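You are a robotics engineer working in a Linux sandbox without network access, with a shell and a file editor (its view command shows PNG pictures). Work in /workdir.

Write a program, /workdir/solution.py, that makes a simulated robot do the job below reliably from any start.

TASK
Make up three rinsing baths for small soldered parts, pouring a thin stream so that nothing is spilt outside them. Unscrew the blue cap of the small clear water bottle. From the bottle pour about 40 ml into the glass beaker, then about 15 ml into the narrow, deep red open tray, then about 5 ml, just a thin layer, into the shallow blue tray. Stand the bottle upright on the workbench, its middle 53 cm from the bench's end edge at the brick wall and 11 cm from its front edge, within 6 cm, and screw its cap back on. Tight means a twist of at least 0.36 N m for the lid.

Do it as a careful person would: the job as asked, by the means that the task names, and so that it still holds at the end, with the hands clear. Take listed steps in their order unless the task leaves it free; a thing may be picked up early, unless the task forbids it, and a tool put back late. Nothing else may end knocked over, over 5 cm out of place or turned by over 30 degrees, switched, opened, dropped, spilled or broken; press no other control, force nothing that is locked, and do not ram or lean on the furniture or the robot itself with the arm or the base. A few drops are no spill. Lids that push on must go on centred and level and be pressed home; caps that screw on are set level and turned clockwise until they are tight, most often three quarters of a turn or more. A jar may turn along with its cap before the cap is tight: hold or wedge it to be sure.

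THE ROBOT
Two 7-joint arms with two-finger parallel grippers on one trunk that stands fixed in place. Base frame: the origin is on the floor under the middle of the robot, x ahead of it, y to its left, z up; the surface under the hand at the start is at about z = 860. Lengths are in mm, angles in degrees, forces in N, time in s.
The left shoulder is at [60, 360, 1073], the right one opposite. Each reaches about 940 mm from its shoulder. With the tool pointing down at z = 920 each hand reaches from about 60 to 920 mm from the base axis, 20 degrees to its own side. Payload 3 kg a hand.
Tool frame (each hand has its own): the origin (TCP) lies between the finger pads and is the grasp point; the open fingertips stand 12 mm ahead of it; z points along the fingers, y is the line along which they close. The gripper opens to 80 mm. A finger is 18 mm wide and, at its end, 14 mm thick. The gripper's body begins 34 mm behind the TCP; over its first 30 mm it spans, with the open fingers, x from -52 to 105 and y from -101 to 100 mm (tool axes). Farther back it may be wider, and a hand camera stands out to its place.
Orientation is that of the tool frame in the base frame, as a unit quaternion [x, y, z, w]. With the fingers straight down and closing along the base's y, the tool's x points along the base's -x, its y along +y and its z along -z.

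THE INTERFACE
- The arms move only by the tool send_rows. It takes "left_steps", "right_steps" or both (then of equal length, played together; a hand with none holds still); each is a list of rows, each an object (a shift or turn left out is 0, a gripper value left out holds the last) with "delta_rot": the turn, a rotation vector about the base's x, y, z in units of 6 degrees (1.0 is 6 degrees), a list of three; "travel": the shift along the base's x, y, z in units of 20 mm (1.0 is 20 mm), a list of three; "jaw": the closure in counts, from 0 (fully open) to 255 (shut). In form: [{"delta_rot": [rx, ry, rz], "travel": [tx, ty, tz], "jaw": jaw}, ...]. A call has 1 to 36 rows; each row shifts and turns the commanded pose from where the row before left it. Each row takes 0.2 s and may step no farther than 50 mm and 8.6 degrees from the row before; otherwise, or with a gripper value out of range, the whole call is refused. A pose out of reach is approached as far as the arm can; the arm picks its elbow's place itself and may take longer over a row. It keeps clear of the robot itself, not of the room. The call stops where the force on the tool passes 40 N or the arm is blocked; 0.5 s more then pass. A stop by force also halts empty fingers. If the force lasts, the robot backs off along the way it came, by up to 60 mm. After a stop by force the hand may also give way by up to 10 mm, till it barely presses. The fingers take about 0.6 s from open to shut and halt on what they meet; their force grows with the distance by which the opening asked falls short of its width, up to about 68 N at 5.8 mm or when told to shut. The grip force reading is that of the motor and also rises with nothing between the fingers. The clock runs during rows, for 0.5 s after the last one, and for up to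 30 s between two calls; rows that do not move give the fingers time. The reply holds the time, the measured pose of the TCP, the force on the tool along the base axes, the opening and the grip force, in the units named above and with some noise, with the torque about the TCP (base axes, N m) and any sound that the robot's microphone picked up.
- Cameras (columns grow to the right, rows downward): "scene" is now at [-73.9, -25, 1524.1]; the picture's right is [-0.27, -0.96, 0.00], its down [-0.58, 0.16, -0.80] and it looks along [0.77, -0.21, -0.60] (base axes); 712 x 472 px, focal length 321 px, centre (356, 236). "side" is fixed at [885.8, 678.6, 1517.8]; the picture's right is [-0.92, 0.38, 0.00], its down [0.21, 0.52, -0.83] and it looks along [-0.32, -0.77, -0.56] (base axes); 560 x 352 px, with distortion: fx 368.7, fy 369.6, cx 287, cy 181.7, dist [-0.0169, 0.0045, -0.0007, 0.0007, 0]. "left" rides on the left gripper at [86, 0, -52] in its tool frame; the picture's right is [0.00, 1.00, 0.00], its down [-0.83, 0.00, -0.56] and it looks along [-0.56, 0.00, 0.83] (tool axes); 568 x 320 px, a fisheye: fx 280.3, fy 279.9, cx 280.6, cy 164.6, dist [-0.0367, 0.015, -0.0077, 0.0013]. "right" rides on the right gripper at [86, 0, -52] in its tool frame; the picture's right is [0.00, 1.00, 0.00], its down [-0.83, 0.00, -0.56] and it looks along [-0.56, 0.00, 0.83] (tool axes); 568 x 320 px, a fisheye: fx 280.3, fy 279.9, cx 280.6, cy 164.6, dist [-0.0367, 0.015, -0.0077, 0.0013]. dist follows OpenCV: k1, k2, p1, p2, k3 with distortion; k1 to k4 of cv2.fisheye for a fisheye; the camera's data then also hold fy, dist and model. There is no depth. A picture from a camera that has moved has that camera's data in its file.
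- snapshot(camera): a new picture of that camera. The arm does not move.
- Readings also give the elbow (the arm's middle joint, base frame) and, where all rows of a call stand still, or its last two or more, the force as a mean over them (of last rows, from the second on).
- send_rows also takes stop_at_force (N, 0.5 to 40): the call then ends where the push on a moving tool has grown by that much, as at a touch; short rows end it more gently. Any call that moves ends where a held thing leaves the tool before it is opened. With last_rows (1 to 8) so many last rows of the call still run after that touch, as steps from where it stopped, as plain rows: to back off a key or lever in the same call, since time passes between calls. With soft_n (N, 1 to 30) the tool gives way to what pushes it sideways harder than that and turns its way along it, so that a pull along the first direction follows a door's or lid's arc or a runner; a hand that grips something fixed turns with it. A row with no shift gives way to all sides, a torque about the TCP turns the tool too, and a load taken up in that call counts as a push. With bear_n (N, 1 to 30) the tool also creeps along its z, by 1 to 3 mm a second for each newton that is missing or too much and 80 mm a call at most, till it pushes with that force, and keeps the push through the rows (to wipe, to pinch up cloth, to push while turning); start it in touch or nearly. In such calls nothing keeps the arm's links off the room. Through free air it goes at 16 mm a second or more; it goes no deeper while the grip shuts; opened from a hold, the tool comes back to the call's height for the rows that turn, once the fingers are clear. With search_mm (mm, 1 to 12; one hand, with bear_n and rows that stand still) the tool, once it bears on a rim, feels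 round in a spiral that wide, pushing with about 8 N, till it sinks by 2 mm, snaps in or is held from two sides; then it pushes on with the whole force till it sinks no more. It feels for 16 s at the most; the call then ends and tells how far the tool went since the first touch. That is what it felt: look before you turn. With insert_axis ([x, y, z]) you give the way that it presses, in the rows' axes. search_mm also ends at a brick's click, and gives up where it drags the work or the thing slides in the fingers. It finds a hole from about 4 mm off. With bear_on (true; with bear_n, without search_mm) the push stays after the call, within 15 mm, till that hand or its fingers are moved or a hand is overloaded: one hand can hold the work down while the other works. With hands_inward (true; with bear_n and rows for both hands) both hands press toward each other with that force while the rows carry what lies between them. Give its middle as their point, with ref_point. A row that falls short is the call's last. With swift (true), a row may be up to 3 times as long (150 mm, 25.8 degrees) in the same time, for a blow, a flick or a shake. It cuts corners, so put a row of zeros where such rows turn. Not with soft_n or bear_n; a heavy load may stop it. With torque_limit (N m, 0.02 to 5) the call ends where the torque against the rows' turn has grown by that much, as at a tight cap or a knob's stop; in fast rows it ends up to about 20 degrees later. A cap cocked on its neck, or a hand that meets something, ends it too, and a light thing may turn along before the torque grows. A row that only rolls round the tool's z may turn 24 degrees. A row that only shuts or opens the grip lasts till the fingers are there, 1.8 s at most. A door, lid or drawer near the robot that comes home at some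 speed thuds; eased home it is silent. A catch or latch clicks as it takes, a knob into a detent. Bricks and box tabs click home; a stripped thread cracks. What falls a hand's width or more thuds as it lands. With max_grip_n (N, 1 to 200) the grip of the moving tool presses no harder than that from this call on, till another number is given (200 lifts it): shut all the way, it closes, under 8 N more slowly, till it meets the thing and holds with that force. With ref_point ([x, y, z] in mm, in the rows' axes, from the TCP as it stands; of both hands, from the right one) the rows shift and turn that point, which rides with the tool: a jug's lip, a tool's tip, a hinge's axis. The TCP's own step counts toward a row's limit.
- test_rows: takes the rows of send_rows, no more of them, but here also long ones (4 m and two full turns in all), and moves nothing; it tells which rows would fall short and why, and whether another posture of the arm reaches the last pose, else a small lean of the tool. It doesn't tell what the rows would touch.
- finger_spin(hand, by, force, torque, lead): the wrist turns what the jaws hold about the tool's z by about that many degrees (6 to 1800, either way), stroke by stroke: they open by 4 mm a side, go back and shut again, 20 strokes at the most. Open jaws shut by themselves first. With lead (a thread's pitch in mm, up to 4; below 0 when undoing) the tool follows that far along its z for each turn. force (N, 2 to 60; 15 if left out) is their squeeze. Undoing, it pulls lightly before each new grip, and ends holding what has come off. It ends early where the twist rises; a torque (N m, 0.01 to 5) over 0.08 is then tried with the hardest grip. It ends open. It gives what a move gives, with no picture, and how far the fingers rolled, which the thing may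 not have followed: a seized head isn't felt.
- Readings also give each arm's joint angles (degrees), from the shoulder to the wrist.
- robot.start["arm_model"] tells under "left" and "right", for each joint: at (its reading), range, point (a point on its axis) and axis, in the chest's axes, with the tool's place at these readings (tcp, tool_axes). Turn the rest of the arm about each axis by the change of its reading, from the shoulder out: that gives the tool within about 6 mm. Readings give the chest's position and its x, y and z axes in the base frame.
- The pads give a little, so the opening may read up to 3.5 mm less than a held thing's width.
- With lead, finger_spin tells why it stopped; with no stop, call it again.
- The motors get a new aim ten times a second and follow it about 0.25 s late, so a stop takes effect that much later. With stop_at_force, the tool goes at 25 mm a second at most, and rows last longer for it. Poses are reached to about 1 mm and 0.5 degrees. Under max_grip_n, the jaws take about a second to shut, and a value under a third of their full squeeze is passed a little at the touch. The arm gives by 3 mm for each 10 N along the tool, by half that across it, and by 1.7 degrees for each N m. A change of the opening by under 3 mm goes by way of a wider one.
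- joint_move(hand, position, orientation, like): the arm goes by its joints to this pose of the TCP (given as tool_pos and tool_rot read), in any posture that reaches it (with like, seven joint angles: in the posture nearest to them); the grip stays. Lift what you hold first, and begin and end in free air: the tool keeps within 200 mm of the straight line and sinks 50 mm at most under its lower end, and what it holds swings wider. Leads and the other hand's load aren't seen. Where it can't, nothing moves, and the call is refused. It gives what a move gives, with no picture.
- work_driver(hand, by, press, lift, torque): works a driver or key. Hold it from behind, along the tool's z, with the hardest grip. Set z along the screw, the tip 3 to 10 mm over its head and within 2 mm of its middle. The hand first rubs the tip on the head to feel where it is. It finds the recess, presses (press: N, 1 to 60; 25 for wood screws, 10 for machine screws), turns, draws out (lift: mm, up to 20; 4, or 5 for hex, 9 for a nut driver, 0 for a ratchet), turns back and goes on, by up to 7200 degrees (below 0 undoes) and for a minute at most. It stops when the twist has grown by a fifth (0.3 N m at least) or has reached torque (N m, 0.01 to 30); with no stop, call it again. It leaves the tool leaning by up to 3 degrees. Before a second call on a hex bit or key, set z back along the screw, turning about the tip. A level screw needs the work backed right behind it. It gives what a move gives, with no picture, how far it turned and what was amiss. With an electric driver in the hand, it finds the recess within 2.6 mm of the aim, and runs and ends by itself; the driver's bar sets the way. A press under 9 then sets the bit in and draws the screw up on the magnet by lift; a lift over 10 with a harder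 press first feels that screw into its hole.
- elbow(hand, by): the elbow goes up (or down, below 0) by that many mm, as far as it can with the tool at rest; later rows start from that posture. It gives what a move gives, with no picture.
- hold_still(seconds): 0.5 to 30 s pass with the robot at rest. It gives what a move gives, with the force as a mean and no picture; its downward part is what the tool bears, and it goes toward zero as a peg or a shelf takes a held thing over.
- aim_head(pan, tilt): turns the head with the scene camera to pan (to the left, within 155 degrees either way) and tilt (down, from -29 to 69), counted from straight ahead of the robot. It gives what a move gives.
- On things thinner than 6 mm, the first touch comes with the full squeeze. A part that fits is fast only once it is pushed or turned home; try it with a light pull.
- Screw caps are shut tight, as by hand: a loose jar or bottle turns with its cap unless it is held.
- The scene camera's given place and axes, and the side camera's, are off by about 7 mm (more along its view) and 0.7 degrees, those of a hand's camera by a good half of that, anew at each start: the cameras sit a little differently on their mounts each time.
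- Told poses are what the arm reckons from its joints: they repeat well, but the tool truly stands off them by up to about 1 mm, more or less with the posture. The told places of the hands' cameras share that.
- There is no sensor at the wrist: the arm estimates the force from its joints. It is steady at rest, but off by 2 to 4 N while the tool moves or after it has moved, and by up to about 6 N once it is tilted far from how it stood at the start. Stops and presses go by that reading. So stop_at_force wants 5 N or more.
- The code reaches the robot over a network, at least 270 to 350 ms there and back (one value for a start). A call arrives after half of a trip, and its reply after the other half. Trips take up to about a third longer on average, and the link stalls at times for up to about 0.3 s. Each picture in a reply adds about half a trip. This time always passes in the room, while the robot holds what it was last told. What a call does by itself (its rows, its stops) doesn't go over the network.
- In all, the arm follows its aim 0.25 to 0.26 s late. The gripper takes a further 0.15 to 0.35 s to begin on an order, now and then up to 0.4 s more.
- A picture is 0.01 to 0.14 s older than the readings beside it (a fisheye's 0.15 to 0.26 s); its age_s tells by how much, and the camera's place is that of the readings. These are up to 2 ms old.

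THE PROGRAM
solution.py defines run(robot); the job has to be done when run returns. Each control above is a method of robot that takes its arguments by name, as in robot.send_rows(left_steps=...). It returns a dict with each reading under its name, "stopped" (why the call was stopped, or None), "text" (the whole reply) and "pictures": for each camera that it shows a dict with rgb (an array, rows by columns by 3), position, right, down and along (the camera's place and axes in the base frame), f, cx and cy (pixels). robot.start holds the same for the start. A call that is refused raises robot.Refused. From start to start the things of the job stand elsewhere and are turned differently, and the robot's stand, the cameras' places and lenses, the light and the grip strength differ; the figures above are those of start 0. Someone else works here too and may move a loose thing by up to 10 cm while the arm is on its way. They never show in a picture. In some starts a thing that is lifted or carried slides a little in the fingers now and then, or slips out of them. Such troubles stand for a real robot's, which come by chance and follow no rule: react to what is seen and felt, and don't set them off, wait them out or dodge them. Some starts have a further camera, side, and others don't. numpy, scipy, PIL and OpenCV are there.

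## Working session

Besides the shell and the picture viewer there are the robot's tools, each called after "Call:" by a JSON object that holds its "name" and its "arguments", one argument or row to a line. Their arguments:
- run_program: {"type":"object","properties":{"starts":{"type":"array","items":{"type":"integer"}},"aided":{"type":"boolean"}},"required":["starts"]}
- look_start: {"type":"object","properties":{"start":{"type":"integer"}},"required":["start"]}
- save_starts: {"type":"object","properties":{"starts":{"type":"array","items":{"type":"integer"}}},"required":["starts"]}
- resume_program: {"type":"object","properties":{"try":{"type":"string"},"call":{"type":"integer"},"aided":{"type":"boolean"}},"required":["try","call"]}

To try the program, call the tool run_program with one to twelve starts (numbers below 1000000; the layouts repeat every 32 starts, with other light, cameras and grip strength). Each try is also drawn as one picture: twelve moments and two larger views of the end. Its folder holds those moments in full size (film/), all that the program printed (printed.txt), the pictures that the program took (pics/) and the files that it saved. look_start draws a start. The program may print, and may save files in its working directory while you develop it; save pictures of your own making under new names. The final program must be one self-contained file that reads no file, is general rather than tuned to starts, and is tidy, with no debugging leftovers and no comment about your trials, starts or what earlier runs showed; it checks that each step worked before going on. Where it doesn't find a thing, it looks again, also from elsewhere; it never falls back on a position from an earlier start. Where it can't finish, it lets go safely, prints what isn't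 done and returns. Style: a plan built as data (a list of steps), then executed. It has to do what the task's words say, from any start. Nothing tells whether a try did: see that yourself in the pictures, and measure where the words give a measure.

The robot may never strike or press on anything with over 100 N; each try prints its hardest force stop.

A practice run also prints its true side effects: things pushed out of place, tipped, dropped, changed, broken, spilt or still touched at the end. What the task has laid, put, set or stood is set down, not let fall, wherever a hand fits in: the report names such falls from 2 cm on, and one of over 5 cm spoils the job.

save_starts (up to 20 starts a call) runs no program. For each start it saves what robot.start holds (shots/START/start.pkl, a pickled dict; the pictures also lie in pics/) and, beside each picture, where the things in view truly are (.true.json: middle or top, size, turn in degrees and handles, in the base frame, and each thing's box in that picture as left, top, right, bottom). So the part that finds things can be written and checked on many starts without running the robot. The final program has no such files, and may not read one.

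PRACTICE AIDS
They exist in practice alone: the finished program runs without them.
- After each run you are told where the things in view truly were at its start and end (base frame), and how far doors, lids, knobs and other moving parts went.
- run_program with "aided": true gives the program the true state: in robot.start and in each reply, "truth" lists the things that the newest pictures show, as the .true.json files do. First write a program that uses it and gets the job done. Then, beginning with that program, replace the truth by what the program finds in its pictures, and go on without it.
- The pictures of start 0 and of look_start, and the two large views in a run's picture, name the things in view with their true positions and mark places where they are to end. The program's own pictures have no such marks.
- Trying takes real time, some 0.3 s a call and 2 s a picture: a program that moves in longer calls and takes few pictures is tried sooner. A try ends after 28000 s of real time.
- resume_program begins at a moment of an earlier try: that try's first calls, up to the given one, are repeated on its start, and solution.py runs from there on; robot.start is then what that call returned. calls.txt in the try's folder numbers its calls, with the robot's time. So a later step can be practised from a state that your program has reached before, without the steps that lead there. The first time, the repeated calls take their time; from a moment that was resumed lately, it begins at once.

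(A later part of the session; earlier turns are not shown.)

```bash
cd /workdir && cat src/p3_plan.py
```

```text
# ---------------------------------------------------------------- room for the hands

class Solid:
    """A box with rounded corners that stands on the bench."""

    def __init__(self, xy, angle, length, width, height, radius=0.0):
        self.xy, self.axes = np.asarray(xy)[:2], yaw(angle)[:2, :2]
        self.half = np.array([length, width]) / 2 - radius
        self.top, self.radius = BENCH_Z + height, radius

    def gap(self, points):
        points = points[points[:, 2] < self.top + AMPLE]
        local = np.abs((points[:, :2] - self.xy) @ self.axes) - self.half
        beside = np.linalg.norm(np.maximum(local, 0), axis=1) - self.radius
        return np.hypot(np.maximum(beside, 0), np.maximum(points[:, 2] - self.top, 0)).min(initial=AMPLE)


def shell(*spans):
    """Points on the faces of a box."""
    points = grid(*(np.linspace(a, b, 2 + (b - a) // 18) for a, b in spans)).reshape(-1, 3)
    return points[(points[..., None] == np.array(spans)).any((1, 2))]


SCANT, AMPLE = 7.0, 30.0                       # the least room that will do, and plenty of it
HAND = np.vstack([shell((-10, 10), (-62, -40), (-34, 12)), shell((-10, 10), (40, 62), (-34, 12)),
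                  shell((-52, 52), (-101, 101), (-110, -34)), shell((52, 105), (-25, 25), (-80, -34)),
                  *(circle(50, z, 20) for z in range(-260, -110, 20))])
BOTTLE = np.vstack([circle(np.interp(z, (105, 129), (28, 13)), z, 16)
                    for z in (0, 21, 42, 63, 84, 105, 117, 131, 148)])
SIZES = {"beaker": (80, 80, 95, 40), "red tray": (50, 34, 20), "blue tray": (60, 50, 8),
         "bottle": (56, 56, 151, 28), "cap": (30, 30, 16, 15)}
KEEP_OUT = [                                   # depth from, to; distance from, to; height
    (-150, 60, 84, 176, 90), (-85, 15, 55, 208, 135), (-55, 75, 50, 210, 25),      # the vice
    (265, 485, 205, 375, 20), (280, 420, 400, 510, 28), (275, 330, 575, 650, 4),   # tools and parts
    (400, 480, 560, 760, 35), (360, 480, 790, 930, 200), (300, 480, 1030, 1600, 60),
    (480, 900, -300, 1600, 300),                                                   # the back
]
WORK_ZONE = (15, 410, 15, 1100)
GOAL, GOAL_RADIUS = np.array([110.0, 530.0]), 60.0

GRIP_HEIGHT, CAP_GRIP, TRAVEL = 63.0, 15.5, 215.0   # of the tool: on the bottle, on the cap, on its way
Choice = namedtuple("Choice", "merit pose")


def best_of(choices):
    return max(choices, key=lambda choice: choice.merit, default=Choice(-np.inf, None))


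def before(grasp):
    """Where the way in to a grasp on the bottle's side begins."""
    return grasp.backed(95).raised_to(105)


def above_bottle(xy, grasp_heading, turned=0.0, raised=0.0):
    """The left hand on the cap, clear of the right one that holds the bottle."""
    return Pose(on_bench(xy, CAP_Z + CAP_GRIP + raised), grasp_heading + 180 + turned, 90)


class Workplace:
    """What is known of the bench and the things on it, and where there is room."""

    def __init__(self, bench):
        self.bench = bench
        self.things = {}

    def solids(self, but=None):
        fixed = [Solid(self.bench.point(((a + b) / 2, (c + d) / 2)), self.bench.angle, b - a, d - c, top)
                 for a, b, c, d, top in KEEP_OUT]
        return fixed + [Solid(seen.xy, seen.angle, *SIZES[name])
                        for name, seen in self.things.items() if name != but]

    def room(self, points, but=None, holder=None):
        """How near these points come to anything, also to the hand that holds the standing bottle."""
        solids = self.solids(but)
        if holder:
            solids.append(Solid(holder.at.backed(110).place, holder.at.angles[0], 160, 202, 168, 20))
        return min(solid.gap(points) for solid in solids)

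    def side_grasp(self, arm, xy, liked=31):
        """The best pose for taking or standing the bottle there, turned outward about as liked."""
        solids, choices = self.solids("bottle"), []
        for outward in range(25, 90, 6):
            pose = Pose(on_bench(xy, GRIP_HEIGHT), arm.bearing(xy) + arm.side * outward, 0)
            points = np.vstack([p.carry(HAND) for p in [pose] + pose.steps_to(before(pose), 90, 35)])
            room = min(arm.slack(pose), *(solid.gap(points) for solid in solids))
            if room > SCANT:
                choices.append(Choice(room - 0.15 * abs(outward - liked), pose))
        return best_of(choices)

    def top_grasp(self, arm, name, xy, height, holder):
        """The best pose for taking a thing, or putting it down, from above."""
        poses = [Pose(on_bench(xy, height), arm.side * turned, 90) for turned in range(60, 241, 20)]
        rooms = [min(arm.slack(p.shifted(50 * UP)), self.room(p.carry(HAND), name, holder)) for p in poses]
        return best_of(Choice(room - 0.03 * abs(abs(pose.angles[0]) - 180), pose)
                       for pose, room in zip(poses, rooms) if room > SCANT)

    def spot(self, around, radii, merit):
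        """The best place near a point of the bench, within the first of the radii that has one."""
        for radius in radii:
            offsets = sorted(grid(np.arange(-4, 5), np.arange(-4, 5)).reshape(-1, 2), key=np.linalg.norm)
            best, place = -np.inf, None
            for offset in offsets:
                cost, local = 3 * np.linalg.norm(offset), around + offset * radius / 4
                if np.linalg.norm(offset) > 4 or AMPLE - cost < best:
                    break
                if local[0] >= 60:
                    xy = self.bench.point(local)[:2]
                    best, place = max((best, place), (merit(xy) - cost, xy), key=lambda item: item[0])
            if place is not None:
                return place
        raise Failed("there is no free place on the bench")

    def bottle_spot(self, arms, capper, radii=(160, 260)):
        """A place near the goal where these arms can take the bottle, and the capper gets at its top."""
        def merit(xy):
            room = min(self.room(on_bench(xy) + BOTTLE, "bottle"),
                       capper.slack(above_bottle(xy, 0, raised=45)))
            if room < SCANT:
                return -np.inf
            return min(room, *(self.side_grasp(arm, xy).merit for arm in arms))
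        return self.spot(GOAL, radii, merit)

    def cap_spot(self, arm, holder):
        """A place for the cap that is out of the way of the pouring."""
        def merit(xy):
            apart = min(np.linalg.norm(xy - seen.xy) for name, seen in self.things.items() if name != "cap")
            return min(self.top_grasp(arm, "cap", xy, CAP_GRIP, holder).merit, (apart - 60) / 4)
        return self.spot(np.array([70.0, 850.0]), (200, 320), merit)

    def gauge_poses(self, arm):
        """Poses in which the held bottle's water is seen against bare bench, the best first."""
        choices = []
        for local in grid((10, -30, 50), GOAL[1] + arm.side * np.arange(60, 330, 40)).reshape(-1, 2):
            place = self.bench.point(local, TRAVEL)
            pose = Pose(place, arm.bearing(place) + 31 * arm.side, 0)
            behind = on_bench(pose.backed(-200).place) + np.vstack([circle(r, n=16) for r in (10, 40)])
            choices.append(Choice(self.room(behind, "bottle") - 0.02 * abs(place[0] - 620)
                                  - 0.02 * abs(place[1] - 170 * arm.side), pose))
        return [choice.pose for choice in sorted(choices, key=lambda choice: -choice.merit)]


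# ---------------------------------------------------------------- pouring

KEPT_LEVEL, ML_PER_DEGREE = 91.5, 8.65   # what the bottle keeps lying level, and less for each degree more
DRAIN_TIME, ROW_TIME = 3.4, 0.2          # s: in which the excess runs off, and of one row
ML_PER_MM, EMPTY_LEVEL = 2.206, 1.75
READABLE = (37.5, 82.0)                  # the levels that the holding hand's camera sees
MOUTH_RADIUS = 11.5
CHECK_TILT = 65.0                        # at which the last look before a pour is taken
MOST_ROWS = 27                           # of steady stream in one call

# amount and tolerance in ml, flow in ml/s; the lip is held so many mm over the bench and before the middle
Bath = namedtuple("Bath", "name amount tolerance flow lip_height lead")


def tilt_keeping(volume):
    return 90 + (KEPT_LEVEL - volume) / ML_PER_DEGREE


class Readiness:
    """How many ml fuller than it is the bottle behaves in one grip, and how sure that is."""

    JERK, DRIFT, GAUGE = 1.4, 0.8, 0.3   # ml of doubt: from the arm's tilt, from pour to pour, in a reading

    def __init__(self):
        self.extra, self.doubt = 0.0, 3.5

    @staticmethod
    def share(amount, flow):
        """How much of an error in the extra shows in a pour."""
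        return -math.expm1(-(amount / flow + 0.3) / DRAIN_TIME)

    def safe_amount(self, missing, bath):
        """The most that can be asked of one pour with little risk of too much."""
        scatter = self.share(missing, bath.flow) * math.hypot(self.doubt, self.JERK)
        return min(missing - max(2 * scatter - bath.tolerance, 0), MOST_ROWS * ROW_TIME * bath.flow)

    def learn(self, asked, poured, flow):
        share = self.share(asked, flow)
        gain = share * self.doubt ** 2 / (share ** 2 * (self.doubt ** 2 + self.JERK ** 2) + self.GAUGE ** 2)
        self.extra += gain * (poured - asked)
        self.doubt = math.hypot(self.doubt * math.sqrt(1 - gain * share), self.DRIFT)


def tipping(volume, amount, flow):
    """Tilts, row by row, that start a stream, keep it at this flow till so much has run out, and end it."""
    rows = max(round(amount / flow / ROW_TIME), 1)
    excess = amount / rows / -math.expm1(-ROW_TIME / DRAIN_TIME)
    steady = tilt_keeping(volume - excess - amount / rows * np.arange(rows))
    return np.r_[steady[0] - (4.5, 3, 1.5), steady, steady[-1] - (1.5, 3, 5, 7, 8.5, 9)]


class Spout:
    """The held bottle with its lip over a bath, at any tilt."""

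    def __init__(self, arm, ring, bath, xy, volume, outward, roll):
        self.arm, self.roll = arm, roll
        self.heading = arm.bearing(xy) + arm.side * outward
        self.high_heading = arm.bearing(xy) + arm.side * max(outward, 40)     # keeps the wrist bent
        self.foot = ring - (RING_Z, 0, 0)
        self.xy = xy - bath.lead * yaw(self.heading)[:2, 0]
        self.onset = tilt_keeping(volume)
        self.height = max(bath.lip_height, 25 + LIP_Z * math.cos(math.radians(self.onset)))

    def with_lip(self, place, heading, tilt, roll):
        pose = Pose((0, 0, 0), heading, tilt, roll)
        lip = pose.carry(self.foot + (LIP_Z, 0, 0)) + MOUTH_RADIUS * yaw(heading) @ pitch(tilt)[:, 0]
        return pose.shifted(place - lip)

    def pose(self, tilt):
        """With the lip as low as the bottle's foot allows."""
        rise = 200 * max(math.cos(math.radians(tilt)) - math.cos(math.radians(self.onset)), 0)
        return self.with_lip(on_bench(self.xy, self.height + rise), self.heading, tilt, self.roll)

    def high(self, back=0.0, aside=0.0):
        place = on_bench(self.xy, 255) + yaw(self.high_heading) @ (-back, aside, 0)
        return self.with_lip(place, self.high_heading, 50, 0)

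    def lookouts(self):
        """Poses from which the bath is seen beside the bottle."""
        pairs = [(self.high(back, -aside), self.high(back, aside)) for back, aside in ((70, 125), (130, 200))]
        return [pose for pair in pairs for pose in sorted(pair, key=self.arm.slack, reverse=True)]

    def way_down(self):
        return [self.high()] + [self.pose(tilt) for tilt in (CHECK_TILT, self.onset - 2.5, self.onset + 5)]

    def swept(self):
        """Points of the hand and the bottle on the way down."""
        body = np.vstack([HAND, self.foot + BOTTLE @ LEVEL])
        return np.vstack([pose.carry(body) for pose in in_steps(self.way_down(), 8, 40)])
```

```bash
cd /workdir && sed -n 1,345p src/p4_job.py
```

```text
# ---------------------------------------------------------------- the job

BOTTLE_FORCE, CAP_FORCE = 50.0, 55.0
TIGHT = 0.7                                            # N m, with the wrist's own friction
BOTTLE_WIDTH, CAP_WIDTH = 54.5, 28.7                   # as the opening reads
SIGHT = np.array([[0.9, 0, 0.43], [0, 1, 0], [-0.43, 0, 0.9]])   # across and along the view of the held ring
PLAY = np.array([0.4, 2.0, 2.5])                       # how far the ring may shift in each of these ways
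STROKE = 88.0
SURE = 5.0                                             # the most doubt in a place that is acted on


class Job:
    """The steps of the job, and the state that they hand on to each other."""

    def __init__(self, robot):
        self.link = Link(robot)
        self.left, self.right = self.arms = Arm(self.link, "left"), Arm(self.link, "right")
        self.place = None
        self.capped = True
        self.cap_held = False
        self.holder = None                             # the arm that has the bottle
        self.ring = np.array([RING_Z - GRIP_HEIGHT, 0, 0])   # in the holder's tool frame
        self.gripped = self.ring                       # where the ring was when the grip was new
        self.lean = 0.0                                # of the bottle in the fingers, in degrees
        self.volume = None
        self.gauged = False                            # the volume is read, not reckoned
        self.gauge_poses = []
        self.gauge_offset = {arm: 0.0 for arm in self.arms}
        self.readiness = Readiness()
        self.volume_before = {}
        self.hidden = Counter()                        # how often the bottle has hidden a bath

    # ---- finding things

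    def note(self, view, wanted=None, hint=None):
        """Takes in what a picture shows. Tells whether the wanted thing is in it."""
        things, found = self.place.things, False
        if self.holder and np.linalg.norm(view.tool[0] - self.holder.frame[0]) < 5:
            bottle = self.ring + (BOTTLE - RING_Z * UP) @ LEVEL
            view = view.without(bottle[BOTTLE[:, 2] <= RING_Z], bottle[BOTTLE[:, 2] > RING_Z - 1])
        names = ["beaker", "red tray", "blue tray"]
        names += ["bottle"] * (self.holder is None) + ["cap"] * (not self.capped and not self.cap_held)
        for name in names:
            known = things.get(name)
            seen = find_thing(view, name, self.place.bench, WORK_ZONE, known)
            if name == wanted == "bottle" and (known or hint) and not seen:
                seen = find_neck(view, (known or hint).xy)
            if not seen:
                continue
            sure = name == wanted and seen.doubt < SURE
            if (sure or not known or seen.doubt < known.doubt
                    or seen.doubt < 3 and 20 < np.linalg.norm(seen.xy - known.xy) < 130):
                things[name] = seen
            found |= sure
        return found

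    def search(self, name):
        """Looks for a thing at one spot after another with a free hand, beginning where it seemed to be."""
        bench, near = self.place.bench, GOAL
        spots = list(grid((120, 300), np.arange(150, 1001, 170)).reshape(-1, 2))
        followed = []
        while spots:
            hint = self.place.things.pop(name, None)
            if hint and all(np.linalg.norm(hint.xy - xy) > 40 for xy in followed):
                followed.append(hint.xy)
                near = bench.local(hint.xy)
                spots.append(near)
            spots.sort(key=lambda spot: -np.linalg.norm(spot - near))
            target = bench.point(spots.pop(), 240)
            arm = max((a for a in self.arms if a is not self.holder), key=lambda a: a.side * target[1])
            bearing = arm.bearing(target)
            pose = Pose(target - 170 * yaw(bearing)[:, 0], bearing + 180 * arm.side, 105)
            self.make_way(arm)
            crowded = self.holder and np.linalg.norm(pose.place - self.holder.at.place) < 270
            if arm.slack(pose) > SCANT and not crowded:
                arm.go(*self.way_out(arm), pose)
                if self.note(arm.look(), name, hint):
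                    return
        raise Failed(f"the {name} was not found")

    def where(self, name):
        known = self.place.things.get(name)
        if not known or known.doubt >= SURE:
            self.search(name)
        return self.place.things[name].xy

    def survey(self):
        """Finds the bench, the cameras' true places on the hands, and the things."""
        pictures = {arm: [self.link.robot.start["pictures"][arm.name]] for arm in self.arms}

        def look_from(arm, place):
            arm.go(Pose(place, 180 * arm.side, 90))
            pictures[arm].append(arm.look().picture)

        def views():
            return [View(picture, arm.mount) for arm in self.arms for picture in pictures[arm]]

        for x in (400, 480, None):
            bench = find_bench(views())
            if bench:
                break
            if x is None:
                raise Failed("the bench was not found")
            for arm in self.arms:
                look_from(arm, (x, 260 * arm.side, 1200))
        for arm, near, far in ((self.left, 900, 720), (self.right, 430, 300)):
            self.make_way(arm)
            look_from(arm, bench.point((-144, near), 190))
            look_from(arm, bench.point((50, far), 270))
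            for shift in (70, -70, None):
                mount = find_mount(pictures[arm])
                if mount is not None:
                    arm.mount = mount
                if mount is not None or shift is None:
                    break
                look_from(arm, bench.point((-160, near + shift), TRAVEL))
        self.place = Workplace(find_bench(views()) or bench)
        for view in views():
            self.note(view)
        for name in ("bottle", "beaker", "red tray", "blue tray"):
            self.where(name)

    # ---- moving about

    def withdraw(self, arm):
        """Takes a hand that does not hold the bottle away to its place of rest."""
        if arm.at is not arm.rest:
            arm.go(*self.way_out(arm), arm.rest)
            arm.square_up()

    def way_out(self, arm):
        """Back from whatever is between the open fingers, and up."""
        at = arm.at
        if at.angles[1] < 45 and at.height < TRAVEL - 15:
            bottle = self.place.things.get("bottle")
            if bottle and np.linalg.norm(at.place[:2] - bottle.xy) < 40:
                return [before(at), before(at).raised_to(TRAVEL)]
        return [at.raised_to(TRAVEL - 15)]

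    def make_way(self, arm):
        """Takes the other hand out of this one's way, unless it holds the bottle on the bench."""
        other = self.left if arm is self.right else self.right
        if other is not self.holder:
            if other.at.height < 320:
                self.withdraw(other)
        elif "bottle" not in self.place.things and other.at is not other.aside:
            other.go(other.at.raised_to(TRAVEL), other.aside, mm=35, degrees=6)

    # ---- handling the bottle

    def hold(self, arm):
        """Gets the bottle into this hand."""
        if self.holder is arm:
            return
        if self.holder:
            self.stand(self.place.bottle_spot(self.arms, self.left))
            self.release()
        for outward in (31, 31, 55, 55, 79, 31):
            grasp = self.place.side_grasp(arm, self.where("bottle"), outward).pose
            if grasp is None:
                self.fetch(self.place.bottle_spot([arm], self.left))
            elif self.close_in(arm, grasp):
                return
        raise Failed("the bottle could not be taken")

    def close_in(self, arm, grasp):
        """Goes to the bottle, looking at it on the way, and grips it if it is still there."""
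        self.make_way(arm)
        path = self.way_out(arm)
        for height in (TRAVEL, before(grasp).height):
            arm.go(*path, before(grasp).at_height(height), opening=80 if arm.opening < 78 else None)
            path = []
            if not self.note(arm.look(), "bottle"):
                self.search("bottle")
                return False
            shift = self.where("bottle") - grasp.place[:2]
            if np.linalg.norm(shift) > 12:
                return False
            if height == TRAVEL:
                grasp = grasp.shifted((*shift, 0))
        arm.go(grasp.backed(12), mm=20)
        ring = find_ring(arm.look(), on_bench(grasp.place, RING_Z), UP, 9)
        if ring is None:
            arm.go(*self.way_out(arm))
            self.search("bottle")
            return False
        arm.settle(Pose(on_bench(ring, GRIP_HEIGHT), *grasp.angles))
        return self.shut_on_bottle(arm)

    def shut_on_bottle(self, arm):
        """Grips the bottle that stands between the open fingers. Tells whether it is there."""
        self.holder = None
        arm.grip(BOTTLE_FORCE)
        if not arm.holds(BOTTLE_WIDTH):
            arm.open()
            return False
        self.holder, self.gauge_poses, self.readiness = arm, [], Readiness()
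        self.ring = self.gripped = np.array([RING_Z - arm.height, 0, 0])
        self.place.things["bottle"] = Sighting(arm.frame[0][:2], 0.0, 1.0)
        view = arm.look()
        self.lean = math.degrees(math.asin(view.tool[1][2, 2]))
        if self.find_held(view):
            self.gripped = self.ring
        self.capped = shows_cap(view, self.ring, 10)
        return True

    def find_held(self, view):
        """Finds the bottle's ring in the holding hand's picture. Tells whether it did."""
        place, rot = view.tool
        for lower, spread in ((0, 4), (0, 14), (24, 14)):
            ring = find_ring(view, place + rot @ (self.ring - (lower, 0, 0)), rot[:, 0], spread)
            if ring is not None:
                self.ring = (ring - place) @ rot
                return True
        return False

    def has_slid(self, view, share=1.0):
        found = self.find_held(view)
        return not found or (np.abs(SIGHT @ (self.ring - self.gripped)) > share * PLAY).any()

    def check_bottle(self):
        if not self.holder.holds(BOTTLE_WIDTH):
            raise Failed("the bottle is not between the fingers")

    def lift(self):
        """Raises the bottle gently from the bench, and checks that it has come along."""
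        if "bottle" in self.place.things:
            self.holder.go(self.holder.at.raised_to(TRAVEL), mm=14)
        self.check_bottle()
        self.place.things.pop("bottle", None)

    def stand(self, xy):
        """Stands the held bottle there, and keeps hold of it."""
        arm = self.holder
        grasp = self.place.side_grasp(arm, xy).pose
        self.lift()
        arm.go(arm.at.raised_to(TRAVEL), grasp.at_height(TRAVEL))
        room = 10 if self.find_held(arm.look()) else 70
        self.check_bottle()
        arm.go(grasp.at_height(RING_Z - self.ring[0] + room), mm=30)
        self.place.things["bottle"] = Sighting(arm.at.carry(self.ring)[:2], 0.0, 1.0)
        if not arm.lower(room + 10):
            raise Failed("the bottle did not meet the bench")

    def release(self):
        """Lets go of the standing bottle, stripping it off first if it clings to a finger."""
        arm, self.holder = self.holder, None
        for tries_left in (3, 2, 1, 0):
            arm.open(62)
            arm.open()
            view = arm.look()
            place, rot = view.tool
            ring = find_ring(view, on_bench(place, RING_Z), UP, 16, standing=True)
            if not tries_left or ring is not None and abs((ring - place) @ rot[:, 1] - self.ring[1]) < 6:
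                break
            arm.grip(5)
            arm.go(arm.at.at_height(GRIP_HEIGHT - 7), mm=2)
        arm.go(*self.way_out(arm), mm=30)

    def regrip(self):
        """Stands a bottle that has slid in the fingers, so that it can be taken afresh."""
        arm = self.holder
        self.stand(self.place.bottle_spot([arm], self.left))
        self.release()
        self.hold(arm)

    def reach_down(self, name, height, arms):
        """Brings an open hand down round a thing's top, looking at it on the way."""
        for _ in range(4):
            xy = self.where(name)
            arm = max(arms, key=lambda a: a.slack(Pose(on_bench(xy, height), 0, 90)))
            pose = self.place.top_grasp(arm, name, xy, height, self.holder).pose
            if pose is None:
                raise Failed(f"no hand gets at the {name}")
            self.make_way(arm)
            arm.go(*self.way_out(arm), pose.raised_to(TRAVEL - 15), pose.shifted(50 * UP), opening=60)
            if not self.note(arm.look(), name):
                self.search(name)
            elif np.linalg.norm(self.where(name) - xy) < 10:
                pose = Pose(on_bench(self.where(name), height), *pose.angles)
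                arm.go(pose.shifted(25 * UP), pose, mm=15)
                arm.settle(pose)
                return arm
        raise Failed(f"the {name} could not be reached")

    def fetch(self, xy):
        """Takes the bottle by its top from where no hand gets at its side, and stands it there."""
        arm = self.reach_down("bottle", 148, self.arms)
        if arm.grip(CAP_FORCE) < 20:
            raise Failed("the bottle's top was missed")
        way = np.vstack([on_bench(point) + BOTTLE for point in np.linspace(self.where("bottle"), xy, 20)])
        rise = next((h for h in (25, 45) if self.place.room(way + (h - 10) * UP, "bottle") > 10), 120)
        arm.go(arm.at.shifted(rise * UP), mm=20)
        if arm.opening < 20:
            raise Failed("the bottle did not come up with the hand")
        end = Pose(on_bench(xy, 148), *arm.at.angles)
        arm.go(end.shifted(rise * UP), end.shifted(16 * UP), mm=20)
        self.place.things["bottle"] = Sighting(xy, 0.0, 3.0)
        if not arm.lower(24):
            raise Failed("the bottle did not meet the bench")
        arm.open()

    def take_bottle(self):
        """Ends with the right hand holding the bottle on the bench, where the left one gets at its cap."""
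        self.hold(self.right)
        standing = self.place.things.get("bottle")
        if not standing or self.cap_reach(standing.xy) < 20:
            self.stand(self.place.bottle_spot([self.right], self.left))
            if self.has_slid(self.right.look()):
                self.release()
                self.hold(self.right)

    # ---- the cap

    def cap_reach(self, xy):
        return self.left.slack(above_bottle(xy, 0, raised=45))

    def on_cap(self, turned, raised=0.0):
        place, rot = self.right.frame
        return above_bottle(place + rot @ (self.ring * (1, 0, 1)), self.right.at.angles[0], turned, raised)

    def come_over_bottle(self, turned, **options):
        over = self.on_cap(turned, 45)
        self.left.go(self.left.at.raised_to(TRAVEL - 15), over.shifted((-50, 100, 50)), over, **options)

    def come_round_cap(self, turned):
        self.come_over_bottle(turned, opening=44)
        self.left.go(self.on_cap(turned), mm=15)

    def turn_cap_hand(self, degrees, rise=0.0, opening=None):
        self.left.go(self.left.at.turned(degrees).shifted(rise * UP), degrees=16, swift=True, opening=opening)

    def grip_cap(self):
        self.left.grip(CAP_FORCE)
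        self.check_cap()

    def check_cap(self):
        if not self.left.holds(CAP_WIDTH):
            raise Failed("the cap is not between the fingers")

    def unscrew(self):
        if not self.capped:
            return
```

```bash
cd /workdir && sed -n 345,680p src/p4_job.py
```

```text
            return
        arm = self.left
        self.come_round_cap(-STROKE / 2)
        for stroke in range(1, 13):
            self.grip_cap()
            self.turn_cap_hand(STROKE, rise=0.7 if stroke <= 4 else 0.0)
            seated = arm.at
            if stroke >= 4 and not arm.follow(seated.shifted(9 * UP), mm=3, stop_at_force=8):
                self.capped, self.cap_held = False, True
                arm.go(arm.at.shifted(36 * UP), mm=15)
                self.check_cap()
                return
            if arm.at is not seated:
                arm.go(seated, mm=3)
            self.turn_cap_hand(-STROKE, opening=42)
        raise Failed("the cap does not come off")

    def lay_cap_aside(self):
        arm = self.left
        if self.cap_held:
            xy = self.place.cap_spot(arm, self.holder)
            pose = self.place.top_grasp(arm, "cap", xy, CAP_GRIP, self.holder).pose
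            arm.go(arm.at.raised_to(TRAVEL - 15), pose.at_height(TRAVEL - 15), pose.shifted(14 * UP))
            self.cap_held = False
            self.place.things["cap"] = Sighting(xy, 0.0, 3.0)
            if not arm.lower(22):
                raise Failed("the cap did not meet the bench")
            arm.go(arm.at.shifted(70 * UP), opening=50)
            if not self.note(arm.look(), "cap"):
                self.search("cap")
        self.where("cap")
        self.withdraw(arm)
        if self.holder and self.has_slid(self.holder.look(), 0.3):
            self.holder.open(62)
            self.shut_on_bottle(self.holder)

    def pick_up_cap(self):
        """Returns which pixels of the left hand's picture the cap covers."""
        arm = self.reach_down("cap", CAP_GRIP, [self.left])
        self.grip_cap()
        covered = cap_pixels(arm.look())
        self.cap_held = True
        arm.go(arm.at.raised_to(TRAVEL - 15))
        self.check_cap()
        del self.place.things["cap"]
        return covered

    def set_cap_on(self):
        if self.capped:
            return
        arm = self.left
        covered = self.pick_up_cap()
        self.come_over_bottle(STROKE / 2)
        view = arm.look()
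        self.check_cap()
        if (view.tint("blue")[covered] < 0.06).mean() > 0.03:
            raise Failed("the cap has slid in the fingers")
        pose = self.on_cap(STROKE / 2, 18)
        neck = find_neck(view, pose.place[:2], 4)
        if neck:
            pose = Pose(on_bench(neck.xy, pose.height), *pose.angles)
        arm.go(pose, mm=10)
        arm.settle(pose, mm=0.6)
        if not arm.lower(22):
            raise Failed("the cap did not meet the bottle")
        if arm.height > self.on_cap(0, 7).height:
            arm.send([arm.aim] * 3, bear_n=10, search_mm=5)
            arm.take_stock()
        if arm.height > self.on_cap(0, 7).height:
            raise Failed("the cap does not go over the neck")
        self.capped, self.cap_held = True, False

    def tighten(self):
        """Turns the cap till the twist rises, and looks whether it has come all the way down."""
        arm = self.left
        if not arm.holds(CAP_WIDTH):
            self.come_round_cap(STROKE / 2)
        for _ in range(10):
            self.grip_cap()
            start = arm.at
            stopped = arm.follow(start.turned(-STROKE).shifted(-2.5 * UP), degrees=4, torque_limit=TIGHT)
            if stopped:
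                break
            arm.go(start.at_height(CAP_Z + CAP_GRIP + 2), degrees=16, swift=True, opening=42)
        arm.open(42)
        self.withdraw(arm)
        if "torque" not in (stopped or ""):
            raise Failed("the cap does not get tight")
        view = self.right.look()
        if self.find_held(view) and not shows_cap(view, self.ring, 5.8):
            self.unscrew()
            raise Failed("the cap has stuck on its way down")

    # ---- the baths

    def gauge(self):
        """Reads the water in the upright bottle, taking the bottle afresh if it has slid.

        Each grip reads a little differently, so one that finds the volume known is set by it."""
        window = READABLE
        if self.volume:
            window = np.clip(self.volume / ML_PER_MM + EMPTY_LEVEL + np.array([-7, 7]), *READABLE)
        for _ in range(6):
            arm = self.holder
            self.gauge_poses = self.gauge_poses or self.place.gauge_poses(arm)
            self.lift()
            arm.go(self.gauge_poses[0], degrees=6)
            arm.square_up()
            self.link.wait(0.7)
            view = arm.look()
            if self.has_slid(view):
                self.regrip()
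                continue
            place, rot = view.tool
            level = find_level(view, place + rot @ self.ring, rot @ pitch(-self.lean)[:, 0], *window)
            if level is not None:
                self.note(view)
                reading = (level - EMPTY_LEVEL) * ML_PER_MM
                if self.gauged:
                    self.gauge_offset[arm] = self.volume - reading
                self.volume, self.gauged = reading + self.gauge_offset[arm], True
                return
            self.gauge_poses, window = self.gauge_poses[3:], READABLE
        raise Failed("the water's level cannot be read")

    def spouts(self, bath, arms):
        """The ways in which these arms can pour into a bath, the best first."""
        target, solids, choices = self.place.things[bath.name], self.place.solids("bottle"), []
        volume = (self.volume or 150) + self.readiness.extra
        for arm in arms:
            for outward, roll in grid(np.arange(-10, 100, 8), (0, -15, 15, -30, 30)).reshape(-1, 2):
                spout = Spout(arm, self.ring, bath, target.xy, volume, outward, roll)
                slack = min(map(arm.slack, spout.way_down()))
                if slack < SCANT:
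                    continue
                points = spout.swept()
                gaps = sorted(solid.gap(points) for solid in solids)
                across = abs(math.sin(math.radians(spout.heading - target.angle))) * (bath.name == "red tray")
                if gaps[0] > 5:
                    choices.append(Choice(min(gaps[0], 12) + gaps[1] + min(slack, 60) / 2 - 10 * across
                                          - 0.5 * abs(roll) - 0.1 * abs(outward - 30)
                                          + 20 * (arm is self.holder), spout))
        return [choice.pose for choice in sorted(choices, key=lambda choice: -choice.merit)]

    def feasible(self, bath):
        """The best way of pouring that the holding arm can follow from where it is."""
        for spout in self.spouts(bath, [self.holder])[:12]:
            if self.holder.can_follow(spout.lookouts()[0], *spout.way_down()):
                return spout
        raise Failed(f"the bottle cannot be brought to the {bath.name}")

    def come_over(self, bath):
        """Brings the bottle's lip over the bath, looking at both. None if either has shifted.

        A bath that the bottle hides at the last look has to be seen at its place from three sides."""
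        arm = self.holder
        arm.square_up()
        spout = self.feasible(bath)
        expected, lookouts, hidden = self.where(bath.name), spout.lookouts(), self.hidden[bath.name]
        for pose in lookouts[hidden:] + lookouts[:hidden]:
            if arm.slack(pose) > SCANT:
                arm.go(pose, mm=35, degrees=6)
                if self.note(arm.look(), bath.name):
                    break
        else:
            self.search(bath.name)
            return None
        target = self.place.things[bath.name]
        if np.linalg.norm(target.xy - expected) > 12:
            self.hidden[bath.name] = 0
            return None
        spout.xy = spout.xy + target.xy - expected
        arm.go(spout.high(), spout.pose(CHECK_TILT), mm=25, degrees=3)
        view = arm.look()
        slid = self.has_slid(view)
        if not slid and (shows_bath(view, bath.name, target, self.ring) or hidden == 2):
            return spout
        arm.go(spout.high(), mm=25, degrees=3)
        if slid:
            arm.go(self.gauge_poses[0], mm=35, degrees=6)
            self.regrip()
        else:
            self.hidden[bath.name] += 1
        return None

    def stream(self, spout, amount, flow):
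        """Tips the bottle till so much has run out, and back."""
        arm = self.holder
        tilts = tipping(self.volume + self.readiness.extra, amount, flow) - self.lean
        arm.go(*map(spout.pose, np.linspace(CHECK_TILT, tilts[0], 8)), mm=10, degrees=2)
        self.volume, self.gauged = self.volume - amount, False
        poses = [spout.pose(tilt) for tilt in tilts]
        if arm.send([(pose.place, pose.rot) for pose in poses]):
            arm.take_stock()
            raise Failed("the arm was stopped while pouring")
        arm.at = poses[-1]
        arm.go(spout.pose(CHECK_TILT), spout.high(), mm=25, degrees=3)

    def fill(self, bath):
        """Pours, reads how much is gone from the bottle, and pours again while too little is."""
        self.where(bath.name)
        ways = self.spouts(bath, self.arms)
        if not ways:
            raise Failed(f"no arm can pour into the {bath.name}")
        self.hold(ways[0].arm)
        for _ in range(14):
            self.make_way(self.holder)
            if not (self.gauged and self.gauge_poses):
                self.gauge()
            poured = self.volume_before.setdefault(bath.name, self.volume) - self.volume
            if poured > bath.amount - bath.tolerance:
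                print(f"{poured:.1f} ml are in the {bath.name}.")
                return
            spout = self.come_over(bath)
            if spout:
                volume, readiness = self.volume, self.readiness
                amount = readiness.safe_amount(bath.amount - poured, bath)
                self.stream(spout, amount, bath.flow)
                self.gauge()
                readiness.learn(amount, volume - self.volume, bath.flow)
        raise Failed(f"the {bath.name} did not get its water")

    # ---- the end

    def goal_error(self, xy):
        return np.linalg.norm(self.place.bench.local(xy) - GOAL)

    def stand_at_goal(self):
        """Ends with the bottle standing at its place, held by the right hand."""
        spot = None
        for _ in range(5):
            standing = self.place.things.get("bottle")
            if self.holder is self.right and standing:
                allowed = 55 if spot is not None and np.linalg.norm(standing.xy - spot) < 8 else 44
                if self.goal_error(standing.xy) < allowed and self.cap_reach(standing.xy) > 0:
                    return
            if self.holder:
                radii = (38, 50) if self.holder is self.right else (38, 160, 260)
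                spot = self.place.bottle_spot({self.holder, self.right}, self.left, radii)
                self.stand(spot)
                self.release()
            self.hold(self.right)
        raise Failed("the bottle does not stand at its place")

    def let_go(self):
        """Lets go of the bottle, and looks whether the bottle has stayed at its place."""
        self.release()
        if not self.note(self.right.look(), "bottle"):
            self.search("bottle")
        for arm in self.arms:
            self.withdraw(arm)
        if self.goal_error(self.where("bottle")) > GOAL_RADIUS:
            raise Failed("the bottle is not at its place")

    # ---- when a step has gone wrong

    def recover(self):
        """Puts down what the hands still hold, and takes them out of the way."""
        self.link.wait(1.5)
        for arm in self.arms:
            arm.take_stock()
        if self.holder and not self.holder.holds(BOTTLE_WIDTH):
            self.holder = None
        self.cap_held = self.cap_held and self.left.holds(CAP_WIDTH)
        if self.cap_held:
            self.lay_cap_aside()
        for arm in self.arms:
            if arm is not self.holder:
                if arm.opening > 10 and arm.reading("grasp_force") > 10:
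                    arm.lower(arm.height - (58 if arm.at.angles[1] < 45 else 13))
                arm.open(min(arm.opening + 14, 80))
                self.withdraw(arm)
        arm = self.holder
        if arm:
            if arm.at.angles[1] > 5:
                heading, tilt, roll = arm.at.angles
                tipped_back = Pose(arm.at.place + 40 * UP * (tilt > 50), heading, min(tilt, 50), roll)
                arm.go(tipped_back, tipped_back.raised_to(TRAVEL), self.place.gauge_poses(arm)[0], mm=30)
            if "bottle" not in self.place.things or arm.height > RING_Z - self.ring[0] + 3:
                self.stand(self.place.bottle_spot([arm], self.left))
            self.release()
            self.withdraw(arm)


# back: how many steps before this one are repeated when it has failed
Step = namedtuple("Step", "words action arguments back", defaults=[(), 0])
PLAN = [
    Step("find the bench and the things on it", Job.survey),
    Step("take hold of the bottle", Job.take_bottle),
    Step("unscrew the cap", Job.unscrew, back=1),
    Step("lay the cap aside", Job.lay_cap_aside, back=2),
    Step("pour 40 ml into the beaker", Job.fill, [Bath("beaker", 40, 1.6, 4.5, 115, 10)]),
    Step("pour 15 ml into the red tray", Job.fill, [Bath("red tray", 15, 1.0, 4.0, 32, 8)]),
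    Step("pour 5 ml into the blue tray", Job.fill, [Bath("blue tray", 5, 0.7, 3.5, 26, 8)]),
    Step("stand the bottle at its place", Job.stand_at_goal),
    Step("set the cap on the bottle", Job.set_cap_on, back=1),
    Step("screw the cap tight", Job.tighten, back=2),
    Step("let go and clear the hands", Job.let_go, back=3),
]
ATTEMPTS = 5


def attempt(words, action, *arguments):
    try:
        action(*arguments)
    except (Failed, ValueError) as failure:
        print(f"Could not {words}: {failure}.")
        return False
    return True


def run(robot):
    job = Job(robot)
    index, failures = 0, Counter()
    while index < len(PLAN):
        step = PLAN[index]
        if attempt(step.words, step.action, job, *step.arguments):
            index += 1
            continue
        failures[index] += 1
        free = any(attempt("let go", job.recover) for _ in range(3))
        if not free or failures[index] == ATTEMPTS:
            print("Not done: " + "; ".join(rest.words for rest in PLAN[index:]) + ".")
            return
        index -= step.back
    print("Done.")
```

```bash
cd /workdir && cat dev/x8.py; echo ------; cat dev/lib.py; echo ------; cat dev/ed.py; echo ------; cat dev/tail.py; echo -----; cat build.py
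```

```text
SHAPES["lying cap"] = Shape("blue", (CAP - 8 * UP) @ pitch(90) + 15.2 * UP, True)
def _EXTRA(job):
    for s in PLAN[:4]: s.action(job, *s.arguments)
    job.release(); job.withdraw(job.right); arm=job.left
    xy=job.where('cap').copy(); print('cap', _r(xy), 'call', _N[0])
    H=80
    spot=xy+(0,-70)
    arm.go(Pose(on_bench(spot,200),H,90), opening=44)
    for tilt in (44,34,116,124):
        arm.go(Pose(on_bench(spot,75),H,tilt)); arm.go(Pose(on_bench(spot,50),H,tilt),mm=10)
        r=arm.lower(42); print('tilt',tilt,'touch',r,'h %.1f'%arm.height,'F',arm.reading('wrist_force'),'M',arm.reading('moment'),'J',_r(arm.reading('joint angles'),0))
        arm.go(arm.at.at_height(75))
    def looks(xy,form,heads=(240,200,160,120,80)):
        out=None
        for h in heads:
            arm.go(Pose(on_bench(xy,66),h,90), opening=60 if arm.opening<55 else None)
            v=arm.look(); res={f:find_thing(v,f,job.place.bench,WORK_ZONE,Sighting(xy,0,1)) for f in ('cap','lying cap')}
            print('  look',_N[0],form,h,{k:(s and (_r(s.xy),round(s.angle),round(float(s.doubt),2))) for k,s in res.items()})
            out=res[form] or out
            if out and np.linalg.norm(out.xy-xy)>20: xy=out.xy
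        return out
    seen=looks(xy,'cap',(160,80)); xy=seen.xy
    for k in range(4):
        a,b=(44,116) if k%2==0 else (66,116)
        h=H if k%2==0 else H+wrap(seen.angle-H,180)
        p=Pose(on_bench(xy,19),h,a); q=Pose(on_bench(xy,19),h,b)
        arm.go(p.shifted(47*UP),opening=50); arm.go(p,mm=12); arm.settle(p)
        w=arm.grip(30)
        arm.go(p.shifted(10*UP),q.shifted(10*UP),mm=8,degrees=6)
        r=arm.lower(10); print('tip',k,'w',w,arm.opening,'touch',r,'h %.1f'%arm.height,'J',_r(arm.reading('joint angles'),0))
        arm.open(36); arm.look(); arm.open(50); arm.look(); arm.go(arm.at.at_height(66),mm=12)
        seen=looks(xy,'lying cap' if k%2==0 else 'cap',(240,200,160,120,80) if k<3 else (160,80))
        if not seen: break
        xy=seen.xy
------
import sys,os,pickle,glob,json
sys.path.insert(0,'/workdir/dev'); sys.path.insert(0,'/workdir')
exec(''.join(open('/workdir/src/'+f).read() for f in sorted(os.listdir('/workdir/src')) if f.endswith('.py')))
from cam import start,truth
from mont import mont
def load(f):
    d=pickle.load(open(f if f.endswith('.pkl') else 'runs/'+f+'.pkl','rb')); return d['pic'],d['read']
def pose_of(rd,h): return np.array(rd[h+'_tool_pos']),Rotation.from_quat(rd[h+'_tool_rot']).as_matrix()
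def pic(run,n):
    f=glob.glob('runs/%s/pics/%03d_*.json'%(run,n[0] if isinstance(n,tuple) else n)); f=[g for g in f if not isinstance(n,tuple) or n[1] in g]; f=[g for g in f if 'true' not in g][0]
    d=json.load(open(f)); d['rgb']=cv2.imread(f[:-5]+'.png')[:,:,::-1].copy(); return d
def pics(run,cam): return {int(os.path.basename(f)[:3]):pic(run,(int(os.path.basename(f)[:3]),cam)) for f in sorted(glob.glob('runs/%s/pics/*_%s.json'%(run,cam)))}
def draw(view,pts,scale=1,crop=None,col=(0,0,255),im=None):
    x0,y0,x1,y1=crop or (0,0,*view.size)
    if im is None: im=cv2.resize(view.picture['rgb'][y0:y1,x0:x1,::-1],None,fx=scale,fy=scale,interpolation=cv2.INTER_CUBIC).copy()
    for p in view.pixels(np.reshape(pts,(-1,3))): cv2.circle(im,tuple(np.round((p-(x0,y0)+0.5)*scale-0.5).astype(int).tolist()),1,col,-1)
    return im
------
c,v,p,j=['/workdir/src/'+f for f in ('p1_core.py','p2_vision.py','p3_plan.py','p4_job.py')]
t='/workdir/dev/tail.py'
def sub(f,a,b):
    s=open(f).read(); assert s.count(a)==1,(f,a,s.count(a)); open(f,'w').write(s.replace(a,b))
def between(f,a,b,new):
    s=open(f).read(); assert s.count(a)==1,(f,a,s.count(a)); i=s.index(a); k=s.index(b,i+1); open(f,'w').write(s[:i]+new+s[k:])
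------


# ================================================================ DEV LOGGING (not in the final file)
import pickle, base64, time as _time
_N = [0]; _J = [None]
def _r(a, n=1): return np.round(np.asarray(a, float), n).tolist()
def _log(*a):
    with open('log.txt', 'a') as f: print('%4d %6.1f' % (_N[0], _J[0].link.now['time_s']), *a, file=f)
def _say(*a):
    _log(*a); print('%d|%d' % (_N[0], _J[0].link.now['time_s']), *a)
_call = Link.call
def _logged_call(self, control, **kw):
    r = _call(self, control, **kw); _N[0] += 1
    h = 'left' if 'left_steps' in kw else 'right' if 'right_steps' in kw else None
    if control == 'send_rows':
        _log(h[0], len(kw[h + '_steps']), {k: v for k, v in kw.items() if 'steps' not in k} or '', _r(r[h + '_tool_pos']), 'F', r[h + '_wrist_force'], 'M', r[h + '_moment'],
             'w', r[h + '_grip_width'], r[h + '_grasp_force'], 'J', _r(r[h + '_joint angles'], 0), r['stopped'] or '', [(k, r[k]) for k in r if 'sound' in k or 'heard' in k or 'search' in k] or '')
    elif control == 'joint_move': _log(kw['hand'][0], 0, 'joint_move', _r(r[kw['hand'] + '_tool_pos']), 'F  J', _r(r[kw['hand'] + '_joint angles'], 0), r['stopped'] or '')
    else: _log(control, kw.get('camera', ''), [k for k in r if 'short' in k] or '')
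    return r
Link.call = _logged_call
def _wrap(owner, name, show, loud=False):
    f = getattr(owner, name) if owner else globals()[name]
    def g(*a, **k):
        r = f(*a, **k); (_say if loud else _log)('  ' + name, show(r, *a)); return r
    setattr(owner, name, g) if owner else globals().__setitem__(name, g)
_s = lambda s: s and (_r(s.xy), round(s.angle), round(float(s.doubt), 1))
_wrap(None, 'find_mount', lambda r, *a: r if r is None else _r(r))
_wrap(None, 'find_bench', lambda r, *a: r and (_r(r.corner), round(r.angle, 2)))
_wrap(None, 'find_thing', lambda r, v, n, *a: (n, _s(r)))
_wrap(None, 'find_neck', lambda r, *a: _s(r))
_wrap(None, 'find_ring', lambda r, v, *a: r if r is None else (_r(r), _r((r - v.tool[0]) @ v.tool[1], 2)))
_wrap(None, 'find_level', lambda r, *a: r and (round(r, 2), round((r - EMPTY_LEVEL) * ML_PER_MM, 1)))
_wrap(None, 'shows_bath', lambda r, *a: r); _wrap(None, 'shows_cap', lambda r, *a: r)
_wrap(Job, 'feasible', lambda r, *a: (r.arm.name, round(r.heading), r.roll, round(r.height)))
_stream = Job.stream
def _logged_stream(self, spout, amount, flow):
    v = self.volume; tips = []; send = self.holder.send
    def spy(frames, *a, **k):
        r = send(frames, *a, **k)
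        tips.append((self.link.now['time_s'], self.holder.tilt, [math.degrees(math.acos(f[1][2, 0])) for f in frames])); return r
    self.holder.send = spy
    try: _stream(self, spout, amount, flow)
    finally: del self.holder.send
    R = self.readiness
    pickle.dump(dict(v=v, amount=amount, flow=flow, lean=self.lean, ready=(R.extra, R.doubt), tips=tips, ring=self.ring), open('pour%d.pkl' % _N[0], 'wb'))
    _say('  pour %.1f-%.1f ready %.1f/%.1f' % (v, amount, R.extra, R.doubt))
Job.stream = _logged_stream
_wrap(Job, 'gauge', lambda r, j: '%.1f shift %s' % (j.volume, _r(SIGHT @ (j.ring - j.gripped), 2)), True)
for _n in ('search', 'fetch', 'regrip'): _wrap(Job, _n, lambda r, j, *a: a, True)
def _state(job):
    P = lambda p: (p.place, p.angles)
    return dict(n=_N[0], arms=[(a.aim, P(a.at), a.at is a.rest, a.mount) for a in job.arms], holder=job.holder and job.holder.name,
                bench=job.place and (job.place.bench.corner, job.place.bench.angle), things=job.place and {k: tuple(v) for k, v in job.place.things.items()},
                gauge_poses=[P(p) for p in job.gauge_poses], model=job.link.robot.start.get('arm_model'),
                ready=vars(job.readiness).copy(), plain={k: v for k, v in vars(job).items() if k not in ('readiness', 'link', 'left', 'right', 'arms', 'place', 'holder', 'gauge_poses', 'gauge_offset')}, offs=[job.gauge_offset[a] for a in job.arms])
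def _restore(robot, st):
    robot.start.setdefault('arm_model', st['model']); robot.start.setdefault('chest position', [0, 0, 1072.8])
    job = Job(robot); _N[0] = st['n']
    for a, (aim, at, rest, mount) in zip(job.arms, st['arms']): a.aim, a.at, a.mount = aim, a.rest if rest else Pose(at[0], *at[1]), mount
    job.holder = st['holder'] and getattr(job, st['holder'])
    job.place = Workplace(Bench(*st['bench'])); job.place.things = {k: Sighting(*v) for k, v in st['things'].items()}
    job.gauge_poses = [Pose(p, *a) for p, a in st['gauge_poses']]; vars(job).update(st['plain']); job.gauge_offset = dict(zip(job.arms, st.get('offs', (0, 0))))
    job.readiness = Readiness(); vars(job.readiness).update(st.get('ready', {}))
    return job
_run = run; _Job = Job
def run(robot):
    global ATTEMPTS, PLAN, Job
    ATTEMPTS = _ATTEMPTS
    sts = [pickle.loads(base64.b64decode(s)) for s in _STATE]
    off = lambda st: sum(np.linalg.norm(np.array(robot.start[h + '_tool_pos']) - a[0][0]) for h, a in zip(('left', 'right'), st['arms']))
    st0 = min(sts, key=off) if sts else None
    job = _restore(robot, st0) if st0 else Job(robot)
    _J[0] = job; t0 = _time.time(); marks = []
    if _EXTRA: return _EXTRA(job)
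    def logged(index, step):
        def action(job, *a):
            st = _state(job); st['model'] = st['model'] or st0['model']
            pickle.dump(st, open('state%d.pkl' % index, 'wb'))
            _log('STEP', index, step.words); marks.append('%d:%d/%ds' % (index, _N[0], job.link.now['time_s']))
            step.action(job, *a)
            if index == 0: _log('bench', _r(job.place.bench.corner), round(job.place.bench.angle, 1), {k: _s(v) for k, v in job.place.things.items()})
        return step._replace(action=action)
    PLAN = [logged(i, PLAN[i]) for i in _STEPS]; Job = lambda robot: job
    try: _run(robot)
    finally: print(' '.join(marks), 'end %d/%ds real %ds' % (_N[0], job.link.now['time_s'], _time.time() - t0))
-----
#!/usr/bin/env python3
"""build.py final | build.py dev 0-3,7-10 [state.pkl ...] [extra.py] [a=ATTEMPTS]"""
import sys,os,base64,pickle
src=''.join(open('src/'+f).read() for f in sorted(os.listdir('src')) if f.endswith('.py'))
if sys.argv[1]=='dev':
    steps=[i for r in sys.argv[2].split(',') for i in range(int(r.split('-')[0]),int(r.split('-')[-1])+1)]; st=[]; ex='_EXTRA = None\n'; att=3
    for f in sys.argv[3:]:
        if f.endswith('.pkl'): st.append(base64.b64encode(open(f,'rb').read()).decode()); print(f,'resume at call',pickle.load(open(f,'rb'))['n'])
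        elif f.startswith('a='): att=int(f[2:])
        else: ex=open(f).read()
    src+=open('dev/tail.py').read()+'_STEPS = %r\n_ATTEMPTS = %d\n_STATE = %r\n'%(steps,att,st)+ex
open('solution.py','w').write(src); compile(src,'solution.py','exec')
```

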